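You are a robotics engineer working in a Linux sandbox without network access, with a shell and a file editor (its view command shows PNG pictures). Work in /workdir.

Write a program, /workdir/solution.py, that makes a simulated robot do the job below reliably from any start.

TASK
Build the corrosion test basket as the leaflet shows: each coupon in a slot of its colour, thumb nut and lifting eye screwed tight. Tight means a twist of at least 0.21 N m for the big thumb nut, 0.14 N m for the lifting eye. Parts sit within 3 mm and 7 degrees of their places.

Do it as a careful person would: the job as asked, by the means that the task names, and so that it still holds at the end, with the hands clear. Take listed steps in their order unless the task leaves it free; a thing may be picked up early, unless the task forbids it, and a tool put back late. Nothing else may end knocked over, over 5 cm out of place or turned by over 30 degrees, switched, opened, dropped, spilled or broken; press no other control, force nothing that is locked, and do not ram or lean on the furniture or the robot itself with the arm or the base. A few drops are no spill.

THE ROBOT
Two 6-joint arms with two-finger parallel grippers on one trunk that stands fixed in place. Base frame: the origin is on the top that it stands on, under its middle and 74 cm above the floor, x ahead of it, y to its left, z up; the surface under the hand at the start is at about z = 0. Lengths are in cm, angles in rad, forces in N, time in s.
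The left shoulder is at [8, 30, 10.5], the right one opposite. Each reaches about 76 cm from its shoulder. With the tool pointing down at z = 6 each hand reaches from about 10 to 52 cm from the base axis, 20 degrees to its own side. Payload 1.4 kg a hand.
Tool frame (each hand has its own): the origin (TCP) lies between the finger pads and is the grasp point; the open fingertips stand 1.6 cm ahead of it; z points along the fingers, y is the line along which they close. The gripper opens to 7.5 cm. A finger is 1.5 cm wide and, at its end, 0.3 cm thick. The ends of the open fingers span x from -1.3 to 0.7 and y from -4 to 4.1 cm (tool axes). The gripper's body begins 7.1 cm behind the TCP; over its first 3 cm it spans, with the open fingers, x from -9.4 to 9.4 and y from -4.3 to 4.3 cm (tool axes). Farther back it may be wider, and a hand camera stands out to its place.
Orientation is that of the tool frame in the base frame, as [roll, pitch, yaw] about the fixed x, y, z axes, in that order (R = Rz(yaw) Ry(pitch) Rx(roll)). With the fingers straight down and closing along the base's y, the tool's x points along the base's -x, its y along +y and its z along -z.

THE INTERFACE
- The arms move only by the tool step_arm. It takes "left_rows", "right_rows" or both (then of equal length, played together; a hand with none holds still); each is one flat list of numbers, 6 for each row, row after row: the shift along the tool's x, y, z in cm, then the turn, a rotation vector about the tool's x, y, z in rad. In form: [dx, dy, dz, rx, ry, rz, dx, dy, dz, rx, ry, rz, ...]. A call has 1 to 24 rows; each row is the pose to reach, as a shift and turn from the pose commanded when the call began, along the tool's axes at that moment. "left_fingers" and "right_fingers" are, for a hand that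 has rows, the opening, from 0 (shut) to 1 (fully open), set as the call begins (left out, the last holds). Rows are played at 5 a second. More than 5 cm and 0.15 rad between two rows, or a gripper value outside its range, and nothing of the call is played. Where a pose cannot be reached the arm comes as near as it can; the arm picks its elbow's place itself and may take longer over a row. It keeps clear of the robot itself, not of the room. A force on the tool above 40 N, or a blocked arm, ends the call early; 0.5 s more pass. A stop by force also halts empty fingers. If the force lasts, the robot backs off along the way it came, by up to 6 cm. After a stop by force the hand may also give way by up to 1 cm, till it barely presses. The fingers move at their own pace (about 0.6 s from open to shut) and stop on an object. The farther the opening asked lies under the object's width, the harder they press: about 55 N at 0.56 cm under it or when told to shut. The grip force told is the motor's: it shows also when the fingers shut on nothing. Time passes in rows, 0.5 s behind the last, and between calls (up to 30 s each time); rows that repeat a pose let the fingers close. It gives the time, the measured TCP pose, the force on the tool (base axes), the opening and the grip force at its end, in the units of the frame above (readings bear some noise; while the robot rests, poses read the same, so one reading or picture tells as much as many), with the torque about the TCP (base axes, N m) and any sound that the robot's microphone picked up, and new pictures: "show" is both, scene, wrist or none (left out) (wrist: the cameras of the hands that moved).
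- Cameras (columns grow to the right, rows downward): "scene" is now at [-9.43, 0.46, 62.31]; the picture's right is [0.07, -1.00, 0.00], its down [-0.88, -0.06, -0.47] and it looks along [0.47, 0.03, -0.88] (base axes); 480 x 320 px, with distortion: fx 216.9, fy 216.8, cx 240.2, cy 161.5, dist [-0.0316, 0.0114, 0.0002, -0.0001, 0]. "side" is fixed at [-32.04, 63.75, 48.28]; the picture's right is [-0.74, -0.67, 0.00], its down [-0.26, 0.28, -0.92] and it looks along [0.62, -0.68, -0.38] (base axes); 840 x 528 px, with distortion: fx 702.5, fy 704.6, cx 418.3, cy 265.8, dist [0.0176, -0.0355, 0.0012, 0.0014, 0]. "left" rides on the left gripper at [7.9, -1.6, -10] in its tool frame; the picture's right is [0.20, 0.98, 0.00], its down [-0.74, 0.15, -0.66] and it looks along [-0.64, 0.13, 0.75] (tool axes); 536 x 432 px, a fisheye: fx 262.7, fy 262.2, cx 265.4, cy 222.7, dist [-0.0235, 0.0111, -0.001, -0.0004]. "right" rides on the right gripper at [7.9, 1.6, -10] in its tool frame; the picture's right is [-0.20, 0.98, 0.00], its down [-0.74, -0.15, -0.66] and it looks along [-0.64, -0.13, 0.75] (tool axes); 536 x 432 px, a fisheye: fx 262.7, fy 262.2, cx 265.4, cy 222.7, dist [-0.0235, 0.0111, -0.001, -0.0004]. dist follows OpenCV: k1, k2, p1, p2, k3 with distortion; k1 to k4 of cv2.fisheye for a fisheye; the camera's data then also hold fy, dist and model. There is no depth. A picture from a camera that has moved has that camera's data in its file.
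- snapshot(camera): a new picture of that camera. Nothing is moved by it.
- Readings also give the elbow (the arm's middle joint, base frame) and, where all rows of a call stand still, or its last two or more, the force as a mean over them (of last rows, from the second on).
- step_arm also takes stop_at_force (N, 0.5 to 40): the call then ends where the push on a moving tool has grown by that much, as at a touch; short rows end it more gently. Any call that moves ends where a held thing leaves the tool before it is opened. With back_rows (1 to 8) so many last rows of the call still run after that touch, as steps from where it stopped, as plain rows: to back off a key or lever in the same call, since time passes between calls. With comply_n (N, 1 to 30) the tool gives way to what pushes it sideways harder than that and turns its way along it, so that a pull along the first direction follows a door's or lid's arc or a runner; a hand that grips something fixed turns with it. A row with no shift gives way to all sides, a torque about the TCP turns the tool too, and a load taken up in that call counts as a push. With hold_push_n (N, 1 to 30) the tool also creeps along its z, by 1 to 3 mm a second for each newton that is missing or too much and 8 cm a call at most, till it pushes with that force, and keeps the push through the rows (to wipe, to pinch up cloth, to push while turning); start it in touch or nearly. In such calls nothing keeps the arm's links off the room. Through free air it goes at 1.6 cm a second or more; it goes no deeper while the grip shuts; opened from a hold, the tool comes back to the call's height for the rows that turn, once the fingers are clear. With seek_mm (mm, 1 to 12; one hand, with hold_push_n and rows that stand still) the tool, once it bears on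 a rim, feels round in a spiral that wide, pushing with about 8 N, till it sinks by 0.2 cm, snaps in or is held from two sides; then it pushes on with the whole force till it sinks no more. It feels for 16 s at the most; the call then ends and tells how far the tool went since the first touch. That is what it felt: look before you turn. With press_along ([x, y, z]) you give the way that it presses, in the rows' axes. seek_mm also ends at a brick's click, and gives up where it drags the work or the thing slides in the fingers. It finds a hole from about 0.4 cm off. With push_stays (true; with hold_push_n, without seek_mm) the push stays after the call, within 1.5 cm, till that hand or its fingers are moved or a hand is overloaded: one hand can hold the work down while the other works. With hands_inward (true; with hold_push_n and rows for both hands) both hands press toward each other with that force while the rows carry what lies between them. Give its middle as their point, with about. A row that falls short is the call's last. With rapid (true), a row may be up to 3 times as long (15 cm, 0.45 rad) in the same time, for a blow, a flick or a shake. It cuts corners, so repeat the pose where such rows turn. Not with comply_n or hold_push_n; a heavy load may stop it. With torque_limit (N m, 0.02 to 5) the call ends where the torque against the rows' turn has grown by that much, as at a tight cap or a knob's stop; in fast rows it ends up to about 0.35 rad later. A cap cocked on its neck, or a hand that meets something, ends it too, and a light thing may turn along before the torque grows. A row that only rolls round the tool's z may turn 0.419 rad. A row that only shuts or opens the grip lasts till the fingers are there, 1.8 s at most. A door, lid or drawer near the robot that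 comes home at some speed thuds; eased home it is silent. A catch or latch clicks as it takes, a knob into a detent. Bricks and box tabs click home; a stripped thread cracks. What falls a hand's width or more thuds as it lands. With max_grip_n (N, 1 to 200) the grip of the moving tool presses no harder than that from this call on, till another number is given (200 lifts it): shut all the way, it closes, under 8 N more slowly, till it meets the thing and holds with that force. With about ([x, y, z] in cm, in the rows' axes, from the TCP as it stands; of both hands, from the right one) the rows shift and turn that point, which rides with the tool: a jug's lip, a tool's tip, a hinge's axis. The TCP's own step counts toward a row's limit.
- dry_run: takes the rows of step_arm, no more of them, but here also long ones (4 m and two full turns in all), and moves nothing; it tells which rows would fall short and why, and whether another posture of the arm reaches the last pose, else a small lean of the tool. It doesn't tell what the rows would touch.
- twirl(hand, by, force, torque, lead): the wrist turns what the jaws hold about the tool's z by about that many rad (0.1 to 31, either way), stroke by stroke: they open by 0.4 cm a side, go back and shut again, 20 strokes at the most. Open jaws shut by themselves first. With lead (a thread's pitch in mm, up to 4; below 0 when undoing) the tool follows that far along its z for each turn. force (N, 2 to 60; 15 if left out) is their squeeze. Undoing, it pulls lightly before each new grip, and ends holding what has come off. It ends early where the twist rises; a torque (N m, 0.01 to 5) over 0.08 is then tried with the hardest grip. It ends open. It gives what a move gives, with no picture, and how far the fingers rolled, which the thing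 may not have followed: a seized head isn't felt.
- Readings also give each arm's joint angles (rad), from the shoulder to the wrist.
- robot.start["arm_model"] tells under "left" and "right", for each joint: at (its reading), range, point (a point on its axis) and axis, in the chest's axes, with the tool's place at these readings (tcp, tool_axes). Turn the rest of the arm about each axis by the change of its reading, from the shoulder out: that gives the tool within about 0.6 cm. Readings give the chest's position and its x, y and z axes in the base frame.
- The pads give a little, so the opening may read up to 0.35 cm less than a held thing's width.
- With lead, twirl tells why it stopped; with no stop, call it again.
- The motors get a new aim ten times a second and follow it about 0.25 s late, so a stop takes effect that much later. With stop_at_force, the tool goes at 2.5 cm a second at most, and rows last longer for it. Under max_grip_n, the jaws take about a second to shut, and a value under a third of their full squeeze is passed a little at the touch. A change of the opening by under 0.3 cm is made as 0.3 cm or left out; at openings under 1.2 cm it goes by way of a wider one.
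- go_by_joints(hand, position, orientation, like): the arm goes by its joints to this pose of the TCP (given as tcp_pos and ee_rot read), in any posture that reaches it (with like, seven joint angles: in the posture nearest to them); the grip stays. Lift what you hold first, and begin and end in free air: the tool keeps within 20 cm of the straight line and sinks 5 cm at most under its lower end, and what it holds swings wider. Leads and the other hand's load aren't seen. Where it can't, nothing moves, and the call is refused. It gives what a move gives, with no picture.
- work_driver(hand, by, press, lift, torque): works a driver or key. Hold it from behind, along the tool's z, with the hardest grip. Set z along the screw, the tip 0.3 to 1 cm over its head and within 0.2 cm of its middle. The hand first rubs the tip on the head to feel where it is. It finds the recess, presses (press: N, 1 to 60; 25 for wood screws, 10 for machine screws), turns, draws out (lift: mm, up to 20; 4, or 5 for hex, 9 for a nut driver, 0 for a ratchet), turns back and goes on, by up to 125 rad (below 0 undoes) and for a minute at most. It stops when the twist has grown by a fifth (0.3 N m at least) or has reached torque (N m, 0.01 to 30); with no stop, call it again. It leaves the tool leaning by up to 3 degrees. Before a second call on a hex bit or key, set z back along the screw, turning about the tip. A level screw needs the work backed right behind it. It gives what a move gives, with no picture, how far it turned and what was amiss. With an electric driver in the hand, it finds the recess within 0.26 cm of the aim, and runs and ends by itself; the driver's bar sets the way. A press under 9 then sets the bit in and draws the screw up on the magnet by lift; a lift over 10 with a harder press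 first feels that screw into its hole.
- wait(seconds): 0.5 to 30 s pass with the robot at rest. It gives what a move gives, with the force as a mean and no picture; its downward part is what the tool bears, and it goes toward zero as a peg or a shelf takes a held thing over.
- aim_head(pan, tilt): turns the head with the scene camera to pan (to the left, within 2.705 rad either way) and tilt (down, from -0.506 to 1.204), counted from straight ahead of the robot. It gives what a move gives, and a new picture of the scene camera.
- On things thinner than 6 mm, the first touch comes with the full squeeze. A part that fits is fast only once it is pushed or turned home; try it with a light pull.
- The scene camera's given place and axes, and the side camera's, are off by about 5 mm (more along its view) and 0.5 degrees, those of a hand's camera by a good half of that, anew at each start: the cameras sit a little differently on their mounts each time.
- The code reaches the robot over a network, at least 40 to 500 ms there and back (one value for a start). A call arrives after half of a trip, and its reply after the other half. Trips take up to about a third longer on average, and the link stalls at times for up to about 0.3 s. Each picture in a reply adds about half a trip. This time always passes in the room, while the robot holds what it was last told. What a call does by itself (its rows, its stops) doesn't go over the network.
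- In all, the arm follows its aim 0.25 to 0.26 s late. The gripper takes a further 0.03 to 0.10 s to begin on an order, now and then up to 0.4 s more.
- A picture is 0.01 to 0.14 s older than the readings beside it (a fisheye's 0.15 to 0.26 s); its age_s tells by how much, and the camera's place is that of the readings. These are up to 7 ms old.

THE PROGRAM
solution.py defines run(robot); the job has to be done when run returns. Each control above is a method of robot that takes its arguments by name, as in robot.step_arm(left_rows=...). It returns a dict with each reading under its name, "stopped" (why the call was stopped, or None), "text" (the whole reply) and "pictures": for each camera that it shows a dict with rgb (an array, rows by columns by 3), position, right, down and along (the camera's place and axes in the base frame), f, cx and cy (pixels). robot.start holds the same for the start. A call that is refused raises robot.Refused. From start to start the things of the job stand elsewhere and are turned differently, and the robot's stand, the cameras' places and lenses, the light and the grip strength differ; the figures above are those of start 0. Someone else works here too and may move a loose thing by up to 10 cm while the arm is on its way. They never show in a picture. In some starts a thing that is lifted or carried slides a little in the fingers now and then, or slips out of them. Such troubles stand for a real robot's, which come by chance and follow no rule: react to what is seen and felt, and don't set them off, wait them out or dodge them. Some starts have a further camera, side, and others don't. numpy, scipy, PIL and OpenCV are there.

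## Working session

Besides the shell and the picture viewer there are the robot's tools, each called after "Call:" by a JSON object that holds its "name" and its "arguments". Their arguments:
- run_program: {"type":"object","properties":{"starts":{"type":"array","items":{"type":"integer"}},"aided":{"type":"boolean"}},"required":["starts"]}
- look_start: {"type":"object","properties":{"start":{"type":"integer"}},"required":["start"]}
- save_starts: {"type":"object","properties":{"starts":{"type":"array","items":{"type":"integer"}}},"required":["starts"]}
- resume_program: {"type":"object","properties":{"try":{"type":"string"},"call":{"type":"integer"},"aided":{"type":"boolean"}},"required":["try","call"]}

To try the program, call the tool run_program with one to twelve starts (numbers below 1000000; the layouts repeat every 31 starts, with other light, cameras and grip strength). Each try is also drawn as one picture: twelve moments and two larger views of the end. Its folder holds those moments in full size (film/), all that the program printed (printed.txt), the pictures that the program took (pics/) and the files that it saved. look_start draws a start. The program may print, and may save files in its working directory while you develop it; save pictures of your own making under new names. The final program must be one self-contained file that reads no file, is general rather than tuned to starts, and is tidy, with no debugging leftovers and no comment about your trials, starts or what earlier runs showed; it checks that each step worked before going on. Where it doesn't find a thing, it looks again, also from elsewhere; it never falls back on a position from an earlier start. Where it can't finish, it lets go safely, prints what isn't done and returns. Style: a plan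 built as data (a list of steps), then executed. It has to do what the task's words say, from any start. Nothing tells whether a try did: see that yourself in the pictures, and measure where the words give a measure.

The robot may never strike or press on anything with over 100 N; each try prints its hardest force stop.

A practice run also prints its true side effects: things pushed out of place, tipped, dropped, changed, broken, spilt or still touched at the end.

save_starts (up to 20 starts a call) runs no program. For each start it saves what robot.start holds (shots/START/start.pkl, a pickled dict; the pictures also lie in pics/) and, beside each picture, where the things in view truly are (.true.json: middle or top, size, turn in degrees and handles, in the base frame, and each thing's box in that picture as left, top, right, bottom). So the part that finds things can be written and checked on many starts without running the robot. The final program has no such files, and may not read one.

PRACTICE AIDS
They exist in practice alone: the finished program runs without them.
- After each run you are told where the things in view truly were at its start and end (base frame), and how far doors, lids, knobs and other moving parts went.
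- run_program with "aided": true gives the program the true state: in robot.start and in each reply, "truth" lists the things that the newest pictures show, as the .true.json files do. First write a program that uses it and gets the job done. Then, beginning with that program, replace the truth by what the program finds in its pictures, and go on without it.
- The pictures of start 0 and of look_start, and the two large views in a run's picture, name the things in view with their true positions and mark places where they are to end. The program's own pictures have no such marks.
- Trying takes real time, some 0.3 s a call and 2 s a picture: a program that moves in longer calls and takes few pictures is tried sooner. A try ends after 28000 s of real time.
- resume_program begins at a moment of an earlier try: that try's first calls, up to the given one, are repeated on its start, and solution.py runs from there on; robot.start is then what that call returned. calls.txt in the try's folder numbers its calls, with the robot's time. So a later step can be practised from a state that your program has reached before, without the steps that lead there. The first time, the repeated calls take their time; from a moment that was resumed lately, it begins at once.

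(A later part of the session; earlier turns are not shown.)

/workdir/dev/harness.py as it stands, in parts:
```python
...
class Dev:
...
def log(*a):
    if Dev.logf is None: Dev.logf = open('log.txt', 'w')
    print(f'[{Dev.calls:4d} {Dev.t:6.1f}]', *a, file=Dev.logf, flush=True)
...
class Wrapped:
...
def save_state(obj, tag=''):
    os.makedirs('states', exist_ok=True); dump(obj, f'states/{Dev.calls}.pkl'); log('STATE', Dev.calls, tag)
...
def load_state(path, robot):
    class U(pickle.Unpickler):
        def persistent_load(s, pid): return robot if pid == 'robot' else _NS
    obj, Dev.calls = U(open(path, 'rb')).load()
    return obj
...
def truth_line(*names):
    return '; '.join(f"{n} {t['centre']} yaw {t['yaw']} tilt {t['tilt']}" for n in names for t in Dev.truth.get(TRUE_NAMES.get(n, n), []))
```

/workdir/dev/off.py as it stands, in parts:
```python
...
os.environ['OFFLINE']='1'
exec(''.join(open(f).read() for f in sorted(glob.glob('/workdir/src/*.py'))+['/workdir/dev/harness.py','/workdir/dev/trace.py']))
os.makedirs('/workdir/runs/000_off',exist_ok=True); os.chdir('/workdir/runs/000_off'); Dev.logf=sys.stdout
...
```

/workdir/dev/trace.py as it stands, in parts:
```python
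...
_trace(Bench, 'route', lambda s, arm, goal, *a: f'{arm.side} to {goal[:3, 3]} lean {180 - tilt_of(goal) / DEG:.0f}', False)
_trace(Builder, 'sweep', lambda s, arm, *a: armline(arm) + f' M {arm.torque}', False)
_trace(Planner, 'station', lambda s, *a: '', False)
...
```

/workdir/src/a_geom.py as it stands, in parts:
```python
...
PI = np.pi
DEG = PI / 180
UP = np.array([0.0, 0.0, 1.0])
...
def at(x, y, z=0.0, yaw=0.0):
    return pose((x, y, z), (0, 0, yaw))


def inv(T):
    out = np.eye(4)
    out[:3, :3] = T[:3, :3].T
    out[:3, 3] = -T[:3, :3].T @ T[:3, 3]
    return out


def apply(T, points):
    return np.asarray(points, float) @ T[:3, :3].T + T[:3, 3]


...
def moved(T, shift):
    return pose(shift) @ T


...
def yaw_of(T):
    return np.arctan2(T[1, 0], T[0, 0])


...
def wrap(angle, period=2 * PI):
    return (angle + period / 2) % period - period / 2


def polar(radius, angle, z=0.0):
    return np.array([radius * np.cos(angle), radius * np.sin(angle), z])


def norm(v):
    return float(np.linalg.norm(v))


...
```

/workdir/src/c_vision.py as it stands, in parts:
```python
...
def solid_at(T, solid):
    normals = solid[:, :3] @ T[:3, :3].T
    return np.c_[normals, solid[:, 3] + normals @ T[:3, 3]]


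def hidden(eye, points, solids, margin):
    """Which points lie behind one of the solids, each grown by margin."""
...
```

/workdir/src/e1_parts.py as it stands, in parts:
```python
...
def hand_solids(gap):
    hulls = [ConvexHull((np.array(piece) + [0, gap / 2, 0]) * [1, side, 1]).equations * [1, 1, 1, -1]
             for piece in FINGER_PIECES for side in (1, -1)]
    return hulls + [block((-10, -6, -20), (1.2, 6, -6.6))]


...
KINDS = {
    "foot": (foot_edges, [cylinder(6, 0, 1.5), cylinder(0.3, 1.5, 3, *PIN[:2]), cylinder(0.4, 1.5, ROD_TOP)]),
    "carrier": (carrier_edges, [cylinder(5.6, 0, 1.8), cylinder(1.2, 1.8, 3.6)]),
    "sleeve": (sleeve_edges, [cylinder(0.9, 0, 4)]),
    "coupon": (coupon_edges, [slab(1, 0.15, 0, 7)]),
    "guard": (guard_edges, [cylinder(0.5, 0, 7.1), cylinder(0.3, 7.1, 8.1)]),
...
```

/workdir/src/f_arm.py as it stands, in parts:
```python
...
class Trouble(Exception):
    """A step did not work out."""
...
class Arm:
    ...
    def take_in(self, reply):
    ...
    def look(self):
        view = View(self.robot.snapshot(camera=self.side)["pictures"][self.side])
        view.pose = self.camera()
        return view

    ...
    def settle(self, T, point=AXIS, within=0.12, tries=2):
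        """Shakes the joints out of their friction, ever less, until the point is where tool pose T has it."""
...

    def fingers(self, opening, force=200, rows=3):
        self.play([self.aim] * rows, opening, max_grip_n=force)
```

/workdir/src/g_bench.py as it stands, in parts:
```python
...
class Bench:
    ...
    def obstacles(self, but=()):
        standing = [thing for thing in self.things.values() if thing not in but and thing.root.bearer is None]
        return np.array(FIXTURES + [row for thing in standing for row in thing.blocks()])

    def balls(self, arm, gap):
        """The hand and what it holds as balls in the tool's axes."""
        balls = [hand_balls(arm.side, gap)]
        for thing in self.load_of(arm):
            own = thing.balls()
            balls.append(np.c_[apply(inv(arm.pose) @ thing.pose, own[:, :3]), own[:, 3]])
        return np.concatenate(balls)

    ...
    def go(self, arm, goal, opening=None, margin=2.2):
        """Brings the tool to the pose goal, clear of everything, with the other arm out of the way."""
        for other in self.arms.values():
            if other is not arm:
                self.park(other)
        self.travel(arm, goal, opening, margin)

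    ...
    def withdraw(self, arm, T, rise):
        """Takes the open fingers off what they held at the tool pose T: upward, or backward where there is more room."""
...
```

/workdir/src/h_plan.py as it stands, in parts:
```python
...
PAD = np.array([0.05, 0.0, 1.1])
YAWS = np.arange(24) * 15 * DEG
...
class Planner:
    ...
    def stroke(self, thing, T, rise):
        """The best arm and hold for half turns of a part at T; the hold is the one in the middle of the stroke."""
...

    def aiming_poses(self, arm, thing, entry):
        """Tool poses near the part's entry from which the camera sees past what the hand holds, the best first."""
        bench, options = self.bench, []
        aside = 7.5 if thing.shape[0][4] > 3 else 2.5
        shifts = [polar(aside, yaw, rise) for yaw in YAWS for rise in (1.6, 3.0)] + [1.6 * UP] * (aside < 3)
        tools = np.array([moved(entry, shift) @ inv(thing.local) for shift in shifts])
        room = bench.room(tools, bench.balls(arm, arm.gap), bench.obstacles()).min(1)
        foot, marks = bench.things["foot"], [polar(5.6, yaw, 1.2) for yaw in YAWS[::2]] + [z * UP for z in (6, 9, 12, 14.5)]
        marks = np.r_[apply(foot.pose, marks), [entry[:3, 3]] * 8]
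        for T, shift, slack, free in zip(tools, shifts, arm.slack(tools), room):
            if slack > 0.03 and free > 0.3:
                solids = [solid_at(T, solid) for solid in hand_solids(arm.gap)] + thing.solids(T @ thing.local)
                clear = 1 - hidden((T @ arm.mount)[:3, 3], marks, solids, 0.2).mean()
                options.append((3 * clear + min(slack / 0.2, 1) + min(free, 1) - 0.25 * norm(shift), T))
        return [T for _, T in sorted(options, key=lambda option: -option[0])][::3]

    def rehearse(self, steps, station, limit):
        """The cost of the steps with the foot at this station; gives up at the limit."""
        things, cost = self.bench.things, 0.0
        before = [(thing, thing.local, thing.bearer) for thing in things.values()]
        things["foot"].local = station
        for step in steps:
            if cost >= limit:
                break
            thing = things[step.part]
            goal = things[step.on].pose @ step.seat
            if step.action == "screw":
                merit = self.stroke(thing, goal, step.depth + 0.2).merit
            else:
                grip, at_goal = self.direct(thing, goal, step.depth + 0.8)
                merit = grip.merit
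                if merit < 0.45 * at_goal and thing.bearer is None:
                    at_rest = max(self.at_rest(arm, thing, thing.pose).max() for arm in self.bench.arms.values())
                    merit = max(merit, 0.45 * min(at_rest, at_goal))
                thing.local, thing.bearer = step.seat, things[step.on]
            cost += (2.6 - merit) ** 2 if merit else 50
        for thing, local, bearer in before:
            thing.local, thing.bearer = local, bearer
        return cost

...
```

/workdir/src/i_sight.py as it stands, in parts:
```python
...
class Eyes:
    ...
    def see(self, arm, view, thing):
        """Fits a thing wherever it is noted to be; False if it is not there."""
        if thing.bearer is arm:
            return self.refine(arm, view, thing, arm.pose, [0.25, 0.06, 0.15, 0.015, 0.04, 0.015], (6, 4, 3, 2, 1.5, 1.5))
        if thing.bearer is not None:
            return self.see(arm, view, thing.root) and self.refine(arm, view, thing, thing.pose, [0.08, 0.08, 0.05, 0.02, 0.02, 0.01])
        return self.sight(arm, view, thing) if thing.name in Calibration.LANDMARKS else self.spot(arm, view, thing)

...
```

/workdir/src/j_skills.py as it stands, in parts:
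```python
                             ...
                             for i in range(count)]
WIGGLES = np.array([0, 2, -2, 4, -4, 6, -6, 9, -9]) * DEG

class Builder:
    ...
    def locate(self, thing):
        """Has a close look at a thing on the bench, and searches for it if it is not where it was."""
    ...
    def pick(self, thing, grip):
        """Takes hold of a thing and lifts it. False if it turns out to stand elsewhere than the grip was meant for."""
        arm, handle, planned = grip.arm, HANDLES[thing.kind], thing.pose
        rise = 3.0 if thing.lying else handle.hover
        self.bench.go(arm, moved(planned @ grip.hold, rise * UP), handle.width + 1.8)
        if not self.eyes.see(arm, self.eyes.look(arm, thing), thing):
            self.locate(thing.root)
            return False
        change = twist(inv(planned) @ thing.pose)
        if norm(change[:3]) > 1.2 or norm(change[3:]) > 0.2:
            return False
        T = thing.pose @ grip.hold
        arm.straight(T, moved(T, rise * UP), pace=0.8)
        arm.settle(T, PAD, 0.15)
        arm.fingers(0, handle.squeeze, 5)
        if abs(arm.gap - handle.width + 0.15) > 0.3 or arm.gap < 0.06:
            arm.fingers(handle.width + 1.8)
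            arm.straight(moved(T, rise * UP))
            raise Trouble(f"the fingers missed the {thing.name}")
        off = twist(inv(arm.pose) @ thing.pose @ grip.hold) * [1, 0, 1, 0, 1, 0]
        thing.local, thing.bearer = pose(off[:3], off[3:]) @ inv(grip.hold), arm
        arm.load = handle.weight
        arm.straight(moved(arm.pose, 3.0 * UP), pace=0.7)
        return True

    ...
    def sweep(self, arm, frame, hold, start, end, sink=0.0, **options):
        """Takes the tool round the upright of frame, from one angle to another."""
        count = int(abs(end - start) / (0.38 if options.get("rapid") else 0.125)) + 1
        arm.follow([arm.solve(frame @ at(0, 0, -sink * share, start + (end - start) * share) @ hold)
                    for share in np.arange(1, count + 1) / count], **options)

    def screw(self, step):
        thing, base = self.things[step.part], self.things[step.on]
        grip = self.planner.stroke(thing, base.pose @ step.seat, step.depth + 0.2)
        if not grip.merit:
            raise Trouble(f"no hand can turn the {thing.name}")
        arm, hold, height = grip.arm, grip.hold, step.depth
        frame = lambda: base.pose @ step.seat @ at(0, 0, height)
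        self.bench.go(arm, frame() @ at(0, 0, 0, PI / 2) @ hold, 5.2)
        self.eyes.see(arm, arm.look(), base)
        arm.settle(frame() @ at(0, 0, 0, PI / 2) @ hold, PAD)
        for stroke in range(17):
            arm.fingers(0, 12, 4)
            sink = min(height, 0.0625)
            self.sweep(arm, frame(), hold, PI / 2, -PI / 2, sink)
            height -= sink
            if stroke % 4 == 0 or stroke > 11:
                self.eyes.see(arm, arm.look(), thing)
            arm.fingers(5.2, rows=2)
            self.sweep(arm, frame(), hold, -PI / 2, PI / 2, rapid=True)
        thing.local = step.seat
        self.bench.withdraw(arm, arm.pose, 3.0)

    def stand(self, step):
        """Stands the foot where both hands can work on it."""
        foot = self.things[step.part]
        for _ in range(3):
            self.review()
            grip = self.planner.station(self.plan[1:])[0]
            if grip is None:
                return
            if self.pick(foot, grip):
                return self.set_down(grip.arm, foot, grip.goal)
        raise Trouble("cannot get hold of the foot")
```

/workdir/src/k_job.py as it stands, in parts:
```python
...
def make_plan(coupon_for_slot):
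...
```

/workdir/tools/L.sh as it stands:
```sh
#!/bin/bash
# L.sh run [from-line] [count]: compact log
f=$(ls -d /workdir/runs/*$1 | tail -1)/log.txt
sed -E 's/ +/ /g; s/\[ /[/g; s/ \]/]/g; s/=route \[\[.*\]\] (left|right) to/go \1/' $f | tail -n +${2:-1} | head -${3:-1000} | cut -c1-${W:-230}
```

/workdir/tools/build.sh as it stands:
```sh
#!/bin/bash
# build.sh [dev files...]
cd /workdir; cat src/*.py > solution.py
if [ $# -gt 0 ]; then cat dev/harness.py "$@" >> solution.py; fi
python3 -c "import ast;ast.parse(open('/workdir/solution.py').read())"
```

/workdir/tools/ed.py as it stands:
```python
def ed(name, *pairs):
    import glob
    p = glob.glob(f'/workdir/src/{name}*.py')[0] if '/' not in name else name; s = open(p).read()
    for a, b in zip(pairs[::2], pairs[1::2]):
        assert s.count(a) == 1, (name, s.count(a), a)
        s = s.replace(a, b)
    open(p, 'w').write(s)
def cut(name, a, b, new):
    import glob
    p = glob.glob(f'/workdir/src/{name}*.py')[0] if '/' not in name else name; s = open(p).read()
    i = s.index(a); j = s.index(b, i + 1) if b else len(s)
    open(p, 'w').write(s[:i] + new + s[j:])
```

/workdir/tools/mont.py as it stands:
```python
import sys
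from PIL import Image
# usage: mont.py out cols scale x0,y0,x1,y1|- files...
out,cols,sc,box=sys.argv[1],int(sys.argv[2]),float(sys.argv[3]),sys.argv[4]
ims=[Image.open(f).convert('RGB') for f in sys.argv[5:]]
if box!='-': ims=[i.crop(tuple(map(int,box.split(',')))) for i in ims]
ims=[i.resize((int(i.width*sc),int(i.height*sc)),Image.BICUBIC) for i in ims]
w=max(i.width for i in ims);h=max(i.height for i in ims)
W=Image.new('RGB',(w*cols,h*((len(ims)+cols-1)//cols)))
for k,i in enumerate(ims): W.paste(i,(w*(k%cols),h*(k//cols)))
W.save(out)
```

View /workdir/scratch/a.png

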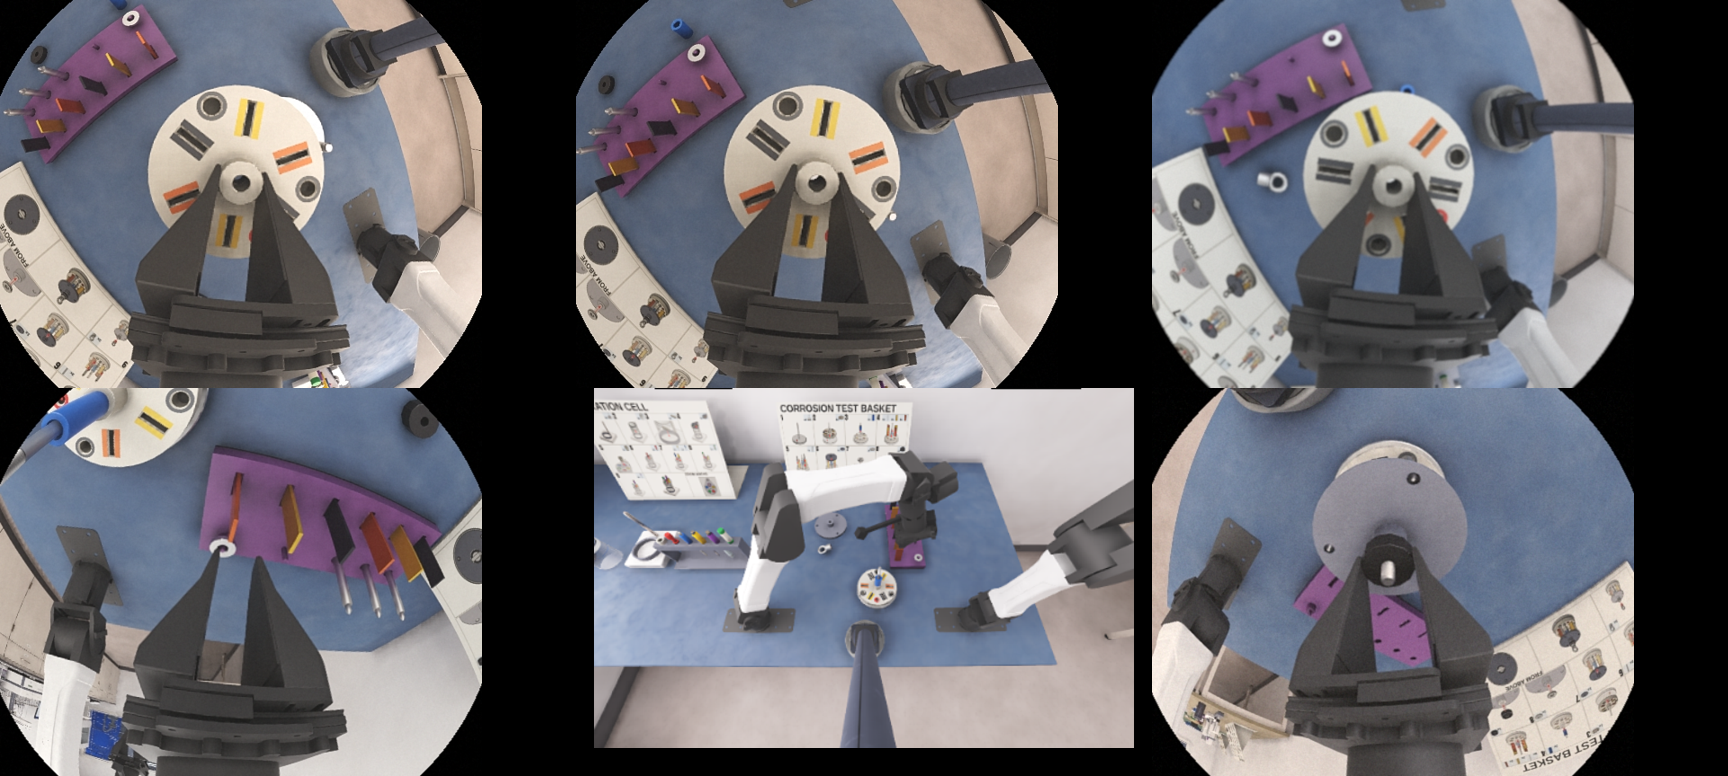

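```bash
cd /workdir && cat > dev/r2.py <<'EOF'
def resume(robot, path):
    robot = Wrapped(robot); b = load_state(path, robot)
    for t in b.things.values(): t.edges, t.shape = KINDS[t.kind]
    return robot, b
def run(robot):
    robot, b = resume(robot, '/workdir/runs/020_start3/states/322.pkl')
    try:
        step = [s for s in b.plan if s.action == 'screw'][0]; thing, base = b.things['nut'], b.things['foot']
        grip = b.planner.stroke(thing, base.pose @ step.seat, step.depth + 0.2); arm, hold = grip.arm, grip.hold
        arm.take_in(robot.start); arm.aim, arm.aim_known = arm.read, False
        thing.local = step.seat
        b.eyes.see(arm, arm.look(), thing)
        F = base.pose @ step.seat; a = PI / 2
        arm.settle(F @ at(0, 0, 0, a) @ hold, PAD)
        arm.fingers(0, 60, 5)
        for k in range(26):
            b.sweep(arm, F, hold, a, a - 0.12); a -= 0.12
            robot.snapshot(camera='right')
            log('ANG', round(a / DEG), 'tool', round(yaw_of(arm.pose) / DEG, 1), truth_line('nut', 'foot'))
    except Exception as e: log(traceback.format_exc()); print('FAIL', repr(e))
EOF
tools/build.sh dev/trace.py dev/r2.py
```

```text
(no output)
```

Call:
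{"name": "resume_program", "arguments": {"try": "020_start3", "call": 389, "aided": true}}

```text
start 3: the program ran to its end; ended at 851 s after 55 calls; force stops 0; side effects: basket nut is still touched; picture: runs/021_start3/film.png
truly, at the start (base frame, cm): basket foot middle [25.1, -2.0, 7.4], turned 87.0 degrees; slotted carrier middle [20.8, 18.8, 1.8], turned -108.0 degrees; keeper disc middle [40.1, 25.0, 1.2], turned 38.0 degrees; copper coupon middle [19.9, -16.9, 3.9], turned -86.0 degrees; brass coupon middle [36.7, -15.8, 3.9], turned -86.0 degrees; steel coupon middle [28.3, -16.3, 3.9], turned -86.0 degrees; copper coupon middle [32.5, -16.0, 3.9], turned -86.0 degrees; brass coupon middle [24.1, -16.6, 3.9], turned -86.0 degrees; steel coupon middle [40.8, -15.5, 3.9], turned -86.0 degrees; guard rod middle [32.9, -22.2, 4.5], turned -86.0 degrees; guard rod middle [37.1, -22.0, 4.5], turned -86.0 degrees; guard rod middle [41.2, -21.7, 4.5], turned -86.0 degrees; spacer sleeve middle [48.1, 4.7, 2.0], turned -55.0 degrees; thick washer middle [20.3, -23.1, 3.1], turned -86.0 degrees; big thumb nut middle [44.6, -5.8, 0.7], turned -91.0 degrees; lifting eye middle [35.5, -34.6, 0.8], turned -84.0 degrees
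truly, at the end (base frame, cm): basket foot middle [16.6, -3.9, 7.4], turned -81.0 degrees; slotted carrier middle [16.5, -3.9, 3.4], turned -82.0 degrees; keeper disc middle [16.6, -3.9, 10.4], turned 157.0 degrees; copper coupon middle [17.1, -7.5, 5.5], turned 98.0 degrees; brass coupon middle [13.3, -2.4, 5.5], turned 158.0 degrees; steel coupon middle [19.5, -1.8, 5.5], turned -142.0 degrees; copper coupon middle [16.2, -0.4, 5.5], turned 98.0 degrees; brass coupon middle [19.9, -5.3, 5.5], turned 158.0 degrees; steel coupon middle [13.6, -6.0, 5.5], turned 38.0 degrees; guard rod middle [21.1, -3.2, 6.1], turned -171.0 degrees; guard rod middle [13.7, -0.3, 6.1], turned -127.0 degrees; guard rod middle [14.8, -8.2, 6.1], turned -171.0 degrees; spacer sleeve middle [16.5, -3.8, 7.2], turned 11.0 degrees; thick washer middle [16.6, -3.9, 11.8], turned -113.0 degrees; big thumb nut middle [16.6, -3.9, 12.7], turned -98.0 degrees; lifting eye middle [35.5, -34.6, 0.8], turned -84.0 degrees
```

```bash
cd /workdir; tools/L.sh 021_start3 | grep -E "sweep|ANG|!" | sed -E 's/=sweep None tcp//; s/lean [0-9]+//; s/tilt 0//g' | paste - - | sed -E 's/\[[0-9]+ [0-9.]+\]//g' | cut -c1-220
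```

```text
  [16.45 -4.37 13.85]  gap 3.01 F [0.9 -0.6 -0.9] lag [-2 1 -4 1 3 -11] M [-0.07 0.06 0.02]	 ANG 83 tool -39.7 nut [17.1, -4.0, 12.7] yaw 67.0 ; foot [17.1, -4.0, 7.4] yaw 28.0 
  [16.47 -4.38 13.86]  gap 3.01 F [0.7 0.5 -0.1] lag [-3 1 -4 -1 4 -16] M [-0.22 0.37 0.07]	 ANG 76 tool -46.2 nut [17.1, -4.0, 12.7] yaw 61.0 ; foot [17.1, -4.0, 7.4] yaw 28.0 
  [16.46 -4.35 13.86]  gap 3.01 F [-0.9 0.8 0.3] lag [-4 -1 -2 -2 3 -17] M [-0.07 -0.03 0.12]	 ANG 69 tool -53.0 nut [17.1, -4.0, 12.7] yaw 54.0 ; foot [17.1, -4.0, 7.4] yaw 27.0 
  [16.47 -4.39 13.82]  gap 3.01 F [0.4 -2.4 -1.7] lag [-3 -1 -3 -4 1 -30] M [0.06 -0.12 0.11]	 ANG 62 tool -59.2 nut [17.1, -4.0, 12.7] yaw 48.0 ; foot [17.1, -4.0, 7.4] yaw 27.0 
  [16.48 -4.37 13.81]  gap 3.01 F [0.6 0.4 -0.4] lag [-5 -2 -3 -3 2 -32] M [-0.1 0.2 0.14]	 ANG 56 tool -65.9 nut [17.1, -4.0, 12.7] yaw 41.0 ; foot [17.1, -4.0, 7.4] yaw 27.0 
  [16.45 -4.37 13.81]  gap 3.01 F [2.8 -0.4 0.7] lag [-7 -1 -4 -3 2 -43] M [-0.08 0.12 0.31]	 ANG 49 tool -71.9 nut [17.1, -4.0, 12.7] yaw 35.0 ; foot [17.1, -4.0, 7.4] yaw 27.0 
  [16.45 -4.4 13.81]  gap 3.01 F [-0.5 -0.1 -0.9] lag [-9 0 -6 -4 1 -57] M [-0.02 -0.12 0.32]	 ANG 42 tool -77.9 nut [17.1, -4.0, 12.7] yaw 29.0 ; foot [17.1, -4.0, 7.4] yaw 27.0 
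  [16.44 -4.43 13.83]  gap 3.01 F [1.6 0.2 0.] lag [-10 4 -9 -1 -1 -64] M [-0.03 0.34 0.42]	 ANG 35 tool -84.4 nut [17.1, -4.0, 12.7] yaw 23.0 ; foot [17.1, -4.0, 7.4] yaw 25.0 
  [16.37 -4.44 13.82]  gap 3.01 F [-0.1 0.2 0.1] lag [-10 -1 -4 -6 -2 -54] M [-0.21 -0.28 0.47]	 ANG 28 tool -91.7 nut [17.0, -4.1, 12.7] yaw 16.0 ; foot [17.0, -4.1, 7.4] yaw 22.0 
  [16.38 -4.52 13.83]  gap 3.01 F [0. -0.8 -1.1] lag [-12 1 -6 -6 2 -60] M [0.03 0.03 0.48]	 ANG 21 tool -98.2 nut [17.0, -4.1, 12.7] yaw 10.0 ; foot [17.0, -4.1, 7.4] yaw 17.0 
  [16.43 -4.46 13.8]  gap 3.01 F [1. 0.3 -0.2] lag [-11 0 -5 -2 0 -66] M [-0.22 -0.03 0.55]	 ANG 14 tool -104.8 nut [17.0, -4.1, 12.7] yaw 3.0 ; foot [17.0, -4.1, 7.4] yaw 12.0 
  [16.45 -4.48 13.79]  gap 3.01 F [-0.8 -2.1 -0.5] lag [-10 -2 -4 -3 2 -56] M [0.05 0.08 0.46]	 ANG 7 tool -112.3 nut [17.1, -4.1, 12.7] yaw -4.0 ; foot [17.1, -4.1, 7.4] yaw 5.0 
  [16.45 -4.41 13.8]  gap 3.01 F [-0.8 -0.3 0.1] lag [-8 -2 -3 0 -2 -49] M [-0.05 0. 0.32]	 ANG 1 tool -119.7 nut [17.0, -4.0, 12.7] yaw -11.0 ; foot [17.0, -4.0, 7.4] yaw -1.0 
  [16.41 -4.45 13.8]  gap 3.01 F [0.1 0.7 -1.2] lag [-12 -2 -3 -1 -1 -64] M [-0.29 -0.1 0.57]	 ANG -6 tool -125.5 nut [17.0, -4.1, 12.7] yaw -17.0 ; foot [17.0, -4.1, 7.4] yaw -6.0 
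  [16.38 -4.45 13.82]  gap 3.01 F [-0.2 -0.8 -0.3] lag [-11 -7 2 -5 -2 -62] M [-0.31 -0.07 0.39]	 ANG -13 tool -132.5 nut [17.0, -4.0, 12.7] yaw -24.0 ; foot [17.0, -4.0, 7.4] yaw -12.0 
  [16.25 -4.43 13.81]  gap 3.01 F [-0.5 0.5 -0.5] lag [-15 -7 3 -6 -2 -59] M [0.07 0.11 0.47]	 ANG -20 tool -139.3 nut [16.8, -4.0, 12.7] yaw -31.0 ; foot [16.8, -4.0, 7.4] yaw -18.0 
  [16.28 -4.43 13.82]  gap 3.01 F [0. -0.3 0.4] lag [-14 -10 6 -7 -3 -65] M [-0.06 0.01 0.5]	 ANG -27 tool -145.9 nut [16.8, -4.0, 12.7] yaw -37.0 ; foot [16.8, -4.0, 7.4] yaw -24.0 
  [16.28 -4.46 13.82]  gap 3.01 F [0. 0.1 -0.9] lag [-13 -9 5 -6 -3 -64] M [-0.08 0.05 0.53]	 ANG -34 tool -153.0 nut [16.8, -4.0, 12.7] yaw -44.0 ; foot [16.8, -4.0, 7.4] yaw -30.0 
  [16.16 -4.44 13.79]  gap 3.01 F [0.7 -0.2 -0.2] lag [-15 -10 5 -6 -5 -64] M [-0.06 0.08 0.49]	 ANG -41 tool -159.7 nut [16.7, -4.0, 12.7] yaw -51.0 ; foot [16.7, -4.0, 7.4] yaw -36.0 
  [16.02 -4.32 13.82]  gap 3.01 F [-1.3 -0.8 0.3] lag [-17 -13 8 -10 -8 -44] M [0.59 -0.04 0.29]	 ANG -48 tool -167.6 nut [16.5, -3.9, 12.7] yaw -58.0 ; foot [16.5, -3.9, 7.4] yaw -43.0 
  [16.04 -4.33 13.82]  gap 3.01 F [-0.1 1.5 0.] lag [-17 -12 8 -8 -6 -50] M [-0.23 0.22 0.49]	 ANG -54 tool -174.2 nut [16.6, -3.9, 12.7] yaw -65.0 ; foot [16.6, -3.9, 7.4] yaw -49.0 
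  [16.06 -4.46 13.81]  gap 3.01 F [0. 0.6 0.] lag [-16 -9 4 -6 -3 -59] M [0.09 0.08 0.44]	 ANG -61 tool 179.5 nut [16.6, -4.0, 12.7] yaw -71.0 ; foot [16.6, -4.0, 7.4] yaw -55.0 
  [16.15 -4.5 13.79]  gap 3.01 F [-0.5 -0.1 0.8] lag [-13 -7 2 -2 -2 -63] M [0.11 -0.05 0.46]	 ANG -68 tool 172.7 nut [16.7, -4.1, 12.7] yaw -78.0 ; foot [16.7, -4.1, 7.4] yaw -61.0 
  [16.11 -4.57 13.81]  gap 3.01 F [-2.2 -0.6 -0.2] lag [-12 -2 -2 -3 1 -52] M [0.45 -0.26 0.29]	 ANG -75 tool 165.1 nut [16.6, -4.1, 12.7] yaw -85.0 ; foot [16.6, -4.1, 7.4] yaw -68.0 
  [16.05 -4.45 13.78]  gap 3.01 F [-2.3 -0.5 -0.7] lag [-11 -7 1 -3 -7 -50] M [0.5 -0.21 0.31]	 ANG -82 tool 158.0 nut [16.6, -4.0, 12.7] yaw -92.0 ; foot [16.5, -4.0, 7.4] yaw -75.0 
  [16.05 -4.35 13.8]  gap 3.01 F [-1.2 -0.8 0.7] lag [-12 -10 5 -1 -7 -61] M [0.32 -0.11 0.5]	 ANG -89 tool 151.9 nut [16.6, -3.9, 12.7] yaw -98.0 ; foot [16.6, -3.9, 7.4] yaw -81.0 
```

```bash
cd /workdir
cat > scratch/e.py <<'EOF'
from ed import *
cut('h_plan', '    def aiming_poses(', '    def rehearse(', '''    def aiming_poses(self, arm, thing, entry):
        """Tool poses near the part's entry from which the camera sees past what the hand holds, the best first."""
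        bench, options = self.bench, []
        asides = (7.5, 10.5, 13.5) if thing.shape[0][4] > 3 else (0.5, 2.5, 5.5)
        shifts = [polar(aside, yaw, rise) for aside in asides for yaw in YAWS[::2] for rise in (1.6, 3.0)]
        tools = np.array([moved(entry, shift) @ inv(thing.local) for shift in shifts])
        room = bench.room(tools, bench.balls(arm, arm.gap), bench.obstacles()).min(1)
        marks = [polar(5.6, yaw, 2.0) for yaw in YAWS[::2]] + [z * UP for z in (6, 9, 12, 14.5)]
        marks = np.r_[apply(bench.things["foot"].pose, marks), [entry[:3, 3]] * 4]
        for T, shift, slack, free in zip(tools, shifts, arm.slack(tools), room):
            if slack > 0.03 and free > 0.3:
                camera = T @ arm.mount
                solids = [solid_at(T, solid) for solid in hand_solids(arm.gap)] + thing.solids(T @ thing.local)
                ahead = apply(inv(camera), marks)
                clear = ~hidden(camera[:3, 3], marks, solids, 0.2) & (np.hypot(*ahead.T[:2]) < 1.1 * ahead[:, 2])
                options.append((5 * min(clear.mean(), 0.75) + min(slack / 0.2, 1) + min(free, 1) - 0.13 * norm(shift), T))
        chosen = []
        for _, T in sorted(options, key=lambda option: -option[0]):
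            if all(norm((T - other)[:3, 3]) > 3 for other in chosen):
                chosen.append(T)
        return chosen

''')
ed('f_arm', '''    def fingers(self''', '''    def twisting(self):
        """The clockwise torque that the hand exerts: the mean of the reading and of what the roll joint's lag tells."""
        return (self.torque[2] + (self.read[5] - self.aim[5] - self.FRICTION[5]) * self.STIFFNESS[5]) / 2

    def fingers(self''')
cut('j_skills', '    def screw(', '    def stand(', '''    def screw(self, step):
        """Screws the part down in half turns, with smaller steps as the twist rises, until it is well past tight."""
        thing, base = self.things[step.part], self.things[step.on]
        grip = self.planner.stroke(thing, base.pose @ step.seat, step.depth + 0.2)
        if not grip.merit:
            raise Trouble(f"no hand can turn the {thing.name}")
        arm, hold = grip.arm, grip.hold
        height, angle = apply(inv(step.seat), thing.local[:3, 3])[2], PI / 2
        if thing.kind == "eye":
            angle = wrap(yaw_of(inv(step.seat) @ thing.local) + yaw_of(hold) * 0, PI)
        frame = lambda: base.pose @ step.seat @ at(0, 0, height)
        self.bench.go(arm, frame() @ at(0, 0, 0, angle) @ hold, STROKE_GAP)
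        self.eyes.see(arm, arm.look(), base)
        arm.settle(frame() @ at(0, 0, 0, angle) @ hold, PAD)
        torque, strained = 0.0, 0.0
        for _ in range(int(2 * step.depth / PITCH) + 8):
            arm.fingers(0, 60, 3)
            while angle > -PI / 2:
                turn = min(PI / 4 if torque < 0.5 * step.torque else 0.14, angle + PI / 2)
                sink = min(height, PITCH * turn / (2 * PI))
                self.sweep(arm, frame(), hold, angle, angle - turn, sink, rapid=True)
                angle, height, torque = angle - turn - 1e-9, height - sink, arm.twisting()
                strained = (strained + turn) * (torque > 1.2 * step.torque)
                if strained > 0.2 and (torque > step.torque + 0.15 or strained > 1.0):
                    arm.fingers(STROKE_GAP, rows=2)
                    thing.local = step.seat @ at(0, 0, 0, angle)
                    self.bench.withdraw(arm, arm.pose, 3.0)
                    return
            arm.fingers(STROKE_GAP, rows=2)
            self.sweep(arm, frame(), hold, angle, PI / 2, rapid=True)
            angle = PI / 2
        raise Trouble(f"the {thing.name} does not get tight")

''')
ed('j_skills', '''WIGGLES =''', '''PITCH, STROKE_GAP = 0.125, 5.2
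WIGGLES =''', '''(0.38 if options.get("rapid") else 0.125)''', '''(0.3 if options.get("rapid") else 0.125)''',
'''        if not self.eyes.see(arm, self.eyes.look(arm, thing), thing):
            self.locate(thing.root)
''', '''        if not self.eyes.see(arm, self.eyes.look(arm, thing), thing.root):
            self.locate(thing.root)
''')
ed('/workdir/dev/trace.py', "f' M {arm.torque}'", "f' M {arm.torque[2]} tw {arm.twisting():.2f}'")
EOF
PYTHONPATH=tools python3 scratch/e.py
cat > dev/res.py <<'EOF'
def resume(robot, path):
    robot = Wrapped(robot); b = load_state(path, robot)
    for t in b.things.values(): t.edges, t.shape = KINDS[t.kind]
    b.plan = make_plan([s.part for s in b.plan[3:9]])
    return robot, b
EOF
cat > dev/r2.py <<'EOF'
def run(robot):
    robot, b = resume(robot, '/workdir/runs/020_start3/states/322.pkl')
    try:
        arm = b.bench.arms['right']; arm.take_in(robot.start); arm.aim, arm.aim_known = arm.read, False; Dev.calls = 389
        b.things['nut'].local = at(0, 0, 12.03)
        for step in b.plan[-3:]:
            save_state(b, step.action + ' ' + step.part)
            getattr(b, step.action)(step)
            robot.snapshot(camera='scene'); log(truth_line('foot', 'nut', 'eye'))
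    except Exception as e: log(traceback.format_exc()); print('FAIL', repr(e))
EOF
tools/build.sh dev/trace.py dev/res.py dev/r2.py
```

```text
(no output)
```

Call:
{"name": "resume_program", "arguments": {"try": "020_start3", "call": 389, "aided": true}}

```text
start 3: the program ran to its end; ended at 844 s after 21 calls; force stops 0; side effects: basket eye is still touched; picture: runs/022_start3/film.png
truly, at the start (base frame, cm): basket foot middle [25.1, -2.0, 7.4], turned 87.0 degrees; slotted carrier middle [20.8, 18.8, 1.8], turned -108.0 degrees; keeper disc middle [40.1, 25.0, 1.2], turned 38.0 degrees; copper coupon middle [19.9, -16.9, 3.9], turned -86.0 degrees; brass coupon middle [36.7, -15.8, 3.9], turned -86.0 degrees; steel coupon middle [28.3, -16.3, 3.9], turned -86.0 degrees; copper coupon middle [32.5, -16.0, 3.9], turned -86.0 degrees; brass coupon middle [24.1, -16.6, 3.9], turned -86.0 degrees; steel coupon middle [40.8, -15.5, 3.9], turned -86.0 degrees; guard rod middle [32.9, -22.2, 4.5], turned -86.0 degrees; guard rod middle [37.1, -22.0, 4.5], turned -86.0 degrees; guard rod middle [41.2, -21.7, 4.5], turned -86.0 degrees; spacer sleeve middle [48.1, 4.7, 2.0], turned -55.0 degrees; thick washer middle [20.3, -23.1, 3.1], turned -86.0 degrees; big thumb nut middle [44.6, -5.8, 0.7], turned -91.0 degrees; lifting eye middle [35.5, -34.6, 0.8], turned -84.0 degrees
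truly, at the end (base frame, cm): basket foot middle [17.1, -4.0, 7.4], turned 26.0 degrees; slotted carrier middle [17.1, -4.0, 3.4], turned 25.0 degrees; keeper disc middle [17.1, -4.0, 10.4], turned -95.0 degrees; copper coupon middle [20.5, -2.5, 5.5], turned -155.0 degrees; brass coupon middle [16.8, -7.6, 5.5], turned -96.0 degrees; copper coupon middle [13.9, -5.5, 5.5], turned -155.0 degrees; brass coupon middle [17.5, -0.4, 5.5], turned -96.0 degrees; steel coupon middle [20.1, -6.1, 5.5], turned 145.0 degrees; guard rod middle [15.2, 0.2, 6.1], turned -64.0 degrees; guard rod middle [14.5, -7.7, 6.1], turned -20.0 degrees; guard rod middle [21.8, -4.4, 6.1], turned -64.0 degrees; spacer sleeve middle [17.1, -4.0, 7.2], turned 118.0 degrees; thick washer middle [17.1, -3.9, 11.8], turned -6.0 degrees; big thumb nut middle [17.1, -4.0, 12.7], turned 25.0 degrees; lifting eye middle [31.0, 0.2, 4.4], turned 31.0 degrees; coupon holder middle [30.6, -19.2, 1.8], turned -86.0 degrees
FAIL Trouble('the eye is not in the hand as it was')
```

```bash
cd /workdir; W=210 tools/L.sh 022_start3 | grep -v "File\|~~\|^ " | head -50; python3 tools/mont.py scratch/a.png 3 1 - $(ls runs/022_start3/pics/*right.png | tail -2) runs/022_start3/fits/$(ls runs/022_start3/fits | tail -1)
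```

```text
[389 807.3] STATE 389 screw nut
[389 807.3] screw <screw nut>
[389 807.3] .go right [16.53 -4.29 13.9] lean 0
[391 808.9] fit1 sight_foot share 0.77 n 79 moved [0.04 0. 0.1 0.33 0.04 -0.03]
[391 808.9] .=see True right foot est [16.46 -4.34 0.1] yaw 26.4 tilt 0.3 TRUE [17.1, -4.0, 7.4] z0 0.0 yaw 28.0 tilt 0
[392 811.6] .=settle None miss [-0.08 -0.03 -0.02] rot [0.03 -0.32 -0.56] droop [0 0 0 0 0 0]
[393 813.2] .=fingers None tcp [16.48 -4.39 13.87] lean 1 gap 3.01 F [-0.6 -0.9 -0.5] lag [2 0 -1 3 2 -2]
[394 814.9] .=sweep None tcp [16.47 -4.37 13.89] lean 0 gap 3.01 F [0.4 1. 0.8] lag [-9 0 -2 -4 3 -45] M 0.24 tw 0.32
[395 816.1] .=sweep None tcp [16.5 -4.4 13.89] lean 0 gap 3.01 F [0.2 -0.2 -1.6] lag [-10 0 -2 -5 4 -54] M 0.47 tw 0.48
[396 817.4] .=fingers None tcp [16.29 -4.35 13.85] lean 0 gap 5.21 F [-1.2 -1.3 -0.4] lag [-10 -1 -2 -2 2 -6]
[398 819.2] foot [17.1, -4.0, 7.4] yaw 26.0 tilt 0; nut [17.1, -4.0, 12.7] yaw 25.0 tilt 0; eye [35.5, -34.6, 0.8] yaw -84.0 tilt 104
[398 819.2] STATE 398 fit eye
[398 819.2] fit <fit eye>
[398 819.2] .review
[399 819.2] .fetch <fit eye>
[399 819.2] ..pick eye grip(1.9 right)
[399 819.2] ...go right [34.21 -34.82 4.66] lean 3
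[402 826.2] fit2 sight_rack share 0.97 n 62 moved [0.18 0.18 -0.15 -0.38 0.31 -0.27]
[402 826.2] fit3 spot_eye share 0.74 n 52 moved [0.06 0.14 -0.25 -0.05 -0. -0.7]
[402 826.2] ...=see True right eye est [36.86 -34.93 1.16] yaw -85.4 tilt 103.0 TRUE [35.5, -34.6, 0.8] z0 -0.7 yaw -84.0 tilt 104
[405 833.0] ...=settle None miss [-0.08 0.05 0.06] rot [-0.15 0.07 0.2] droop [1 3 -2 -3 -2 3]
[406 835.3] ...=fingers None tcp [33.84 -35.16 1.66] lean 3 gap 3.18 F [0.2 0.8 0.4] lag [3 3 -1 -6 -3 1]
[407 837.3] ..=pick True tcp [33.9 -35.21 4.45] lean 3 gap 3.18 F [0.8 -0.6 -0.9] lag [2 -6 -3 3 -1 3]
[407 837.3] ..set_down right eye [28.88 1.95 1.41]
[407 837.3] ...go right [30.39 -0.68 4.9] lean 3
[410 843.9] fit4 refine_eye share 0.50 n 33 moved [-0.05 -0.05 -0.12 0.41 0.5 -1.55]
[410 843.9] ...=see False right eye est [28.98 1.9 4.78] yaw 29.8 tilt 103.0 inhand [-3.01 0. 0.65] TRUE [31.0, 0.2, 4.4] z0 2.8 yaw 31.0 tilt 103
[410 843.9] Traceback (most recent call last):
<run_path>.Trouble: the eye is not in the hand as it was
```

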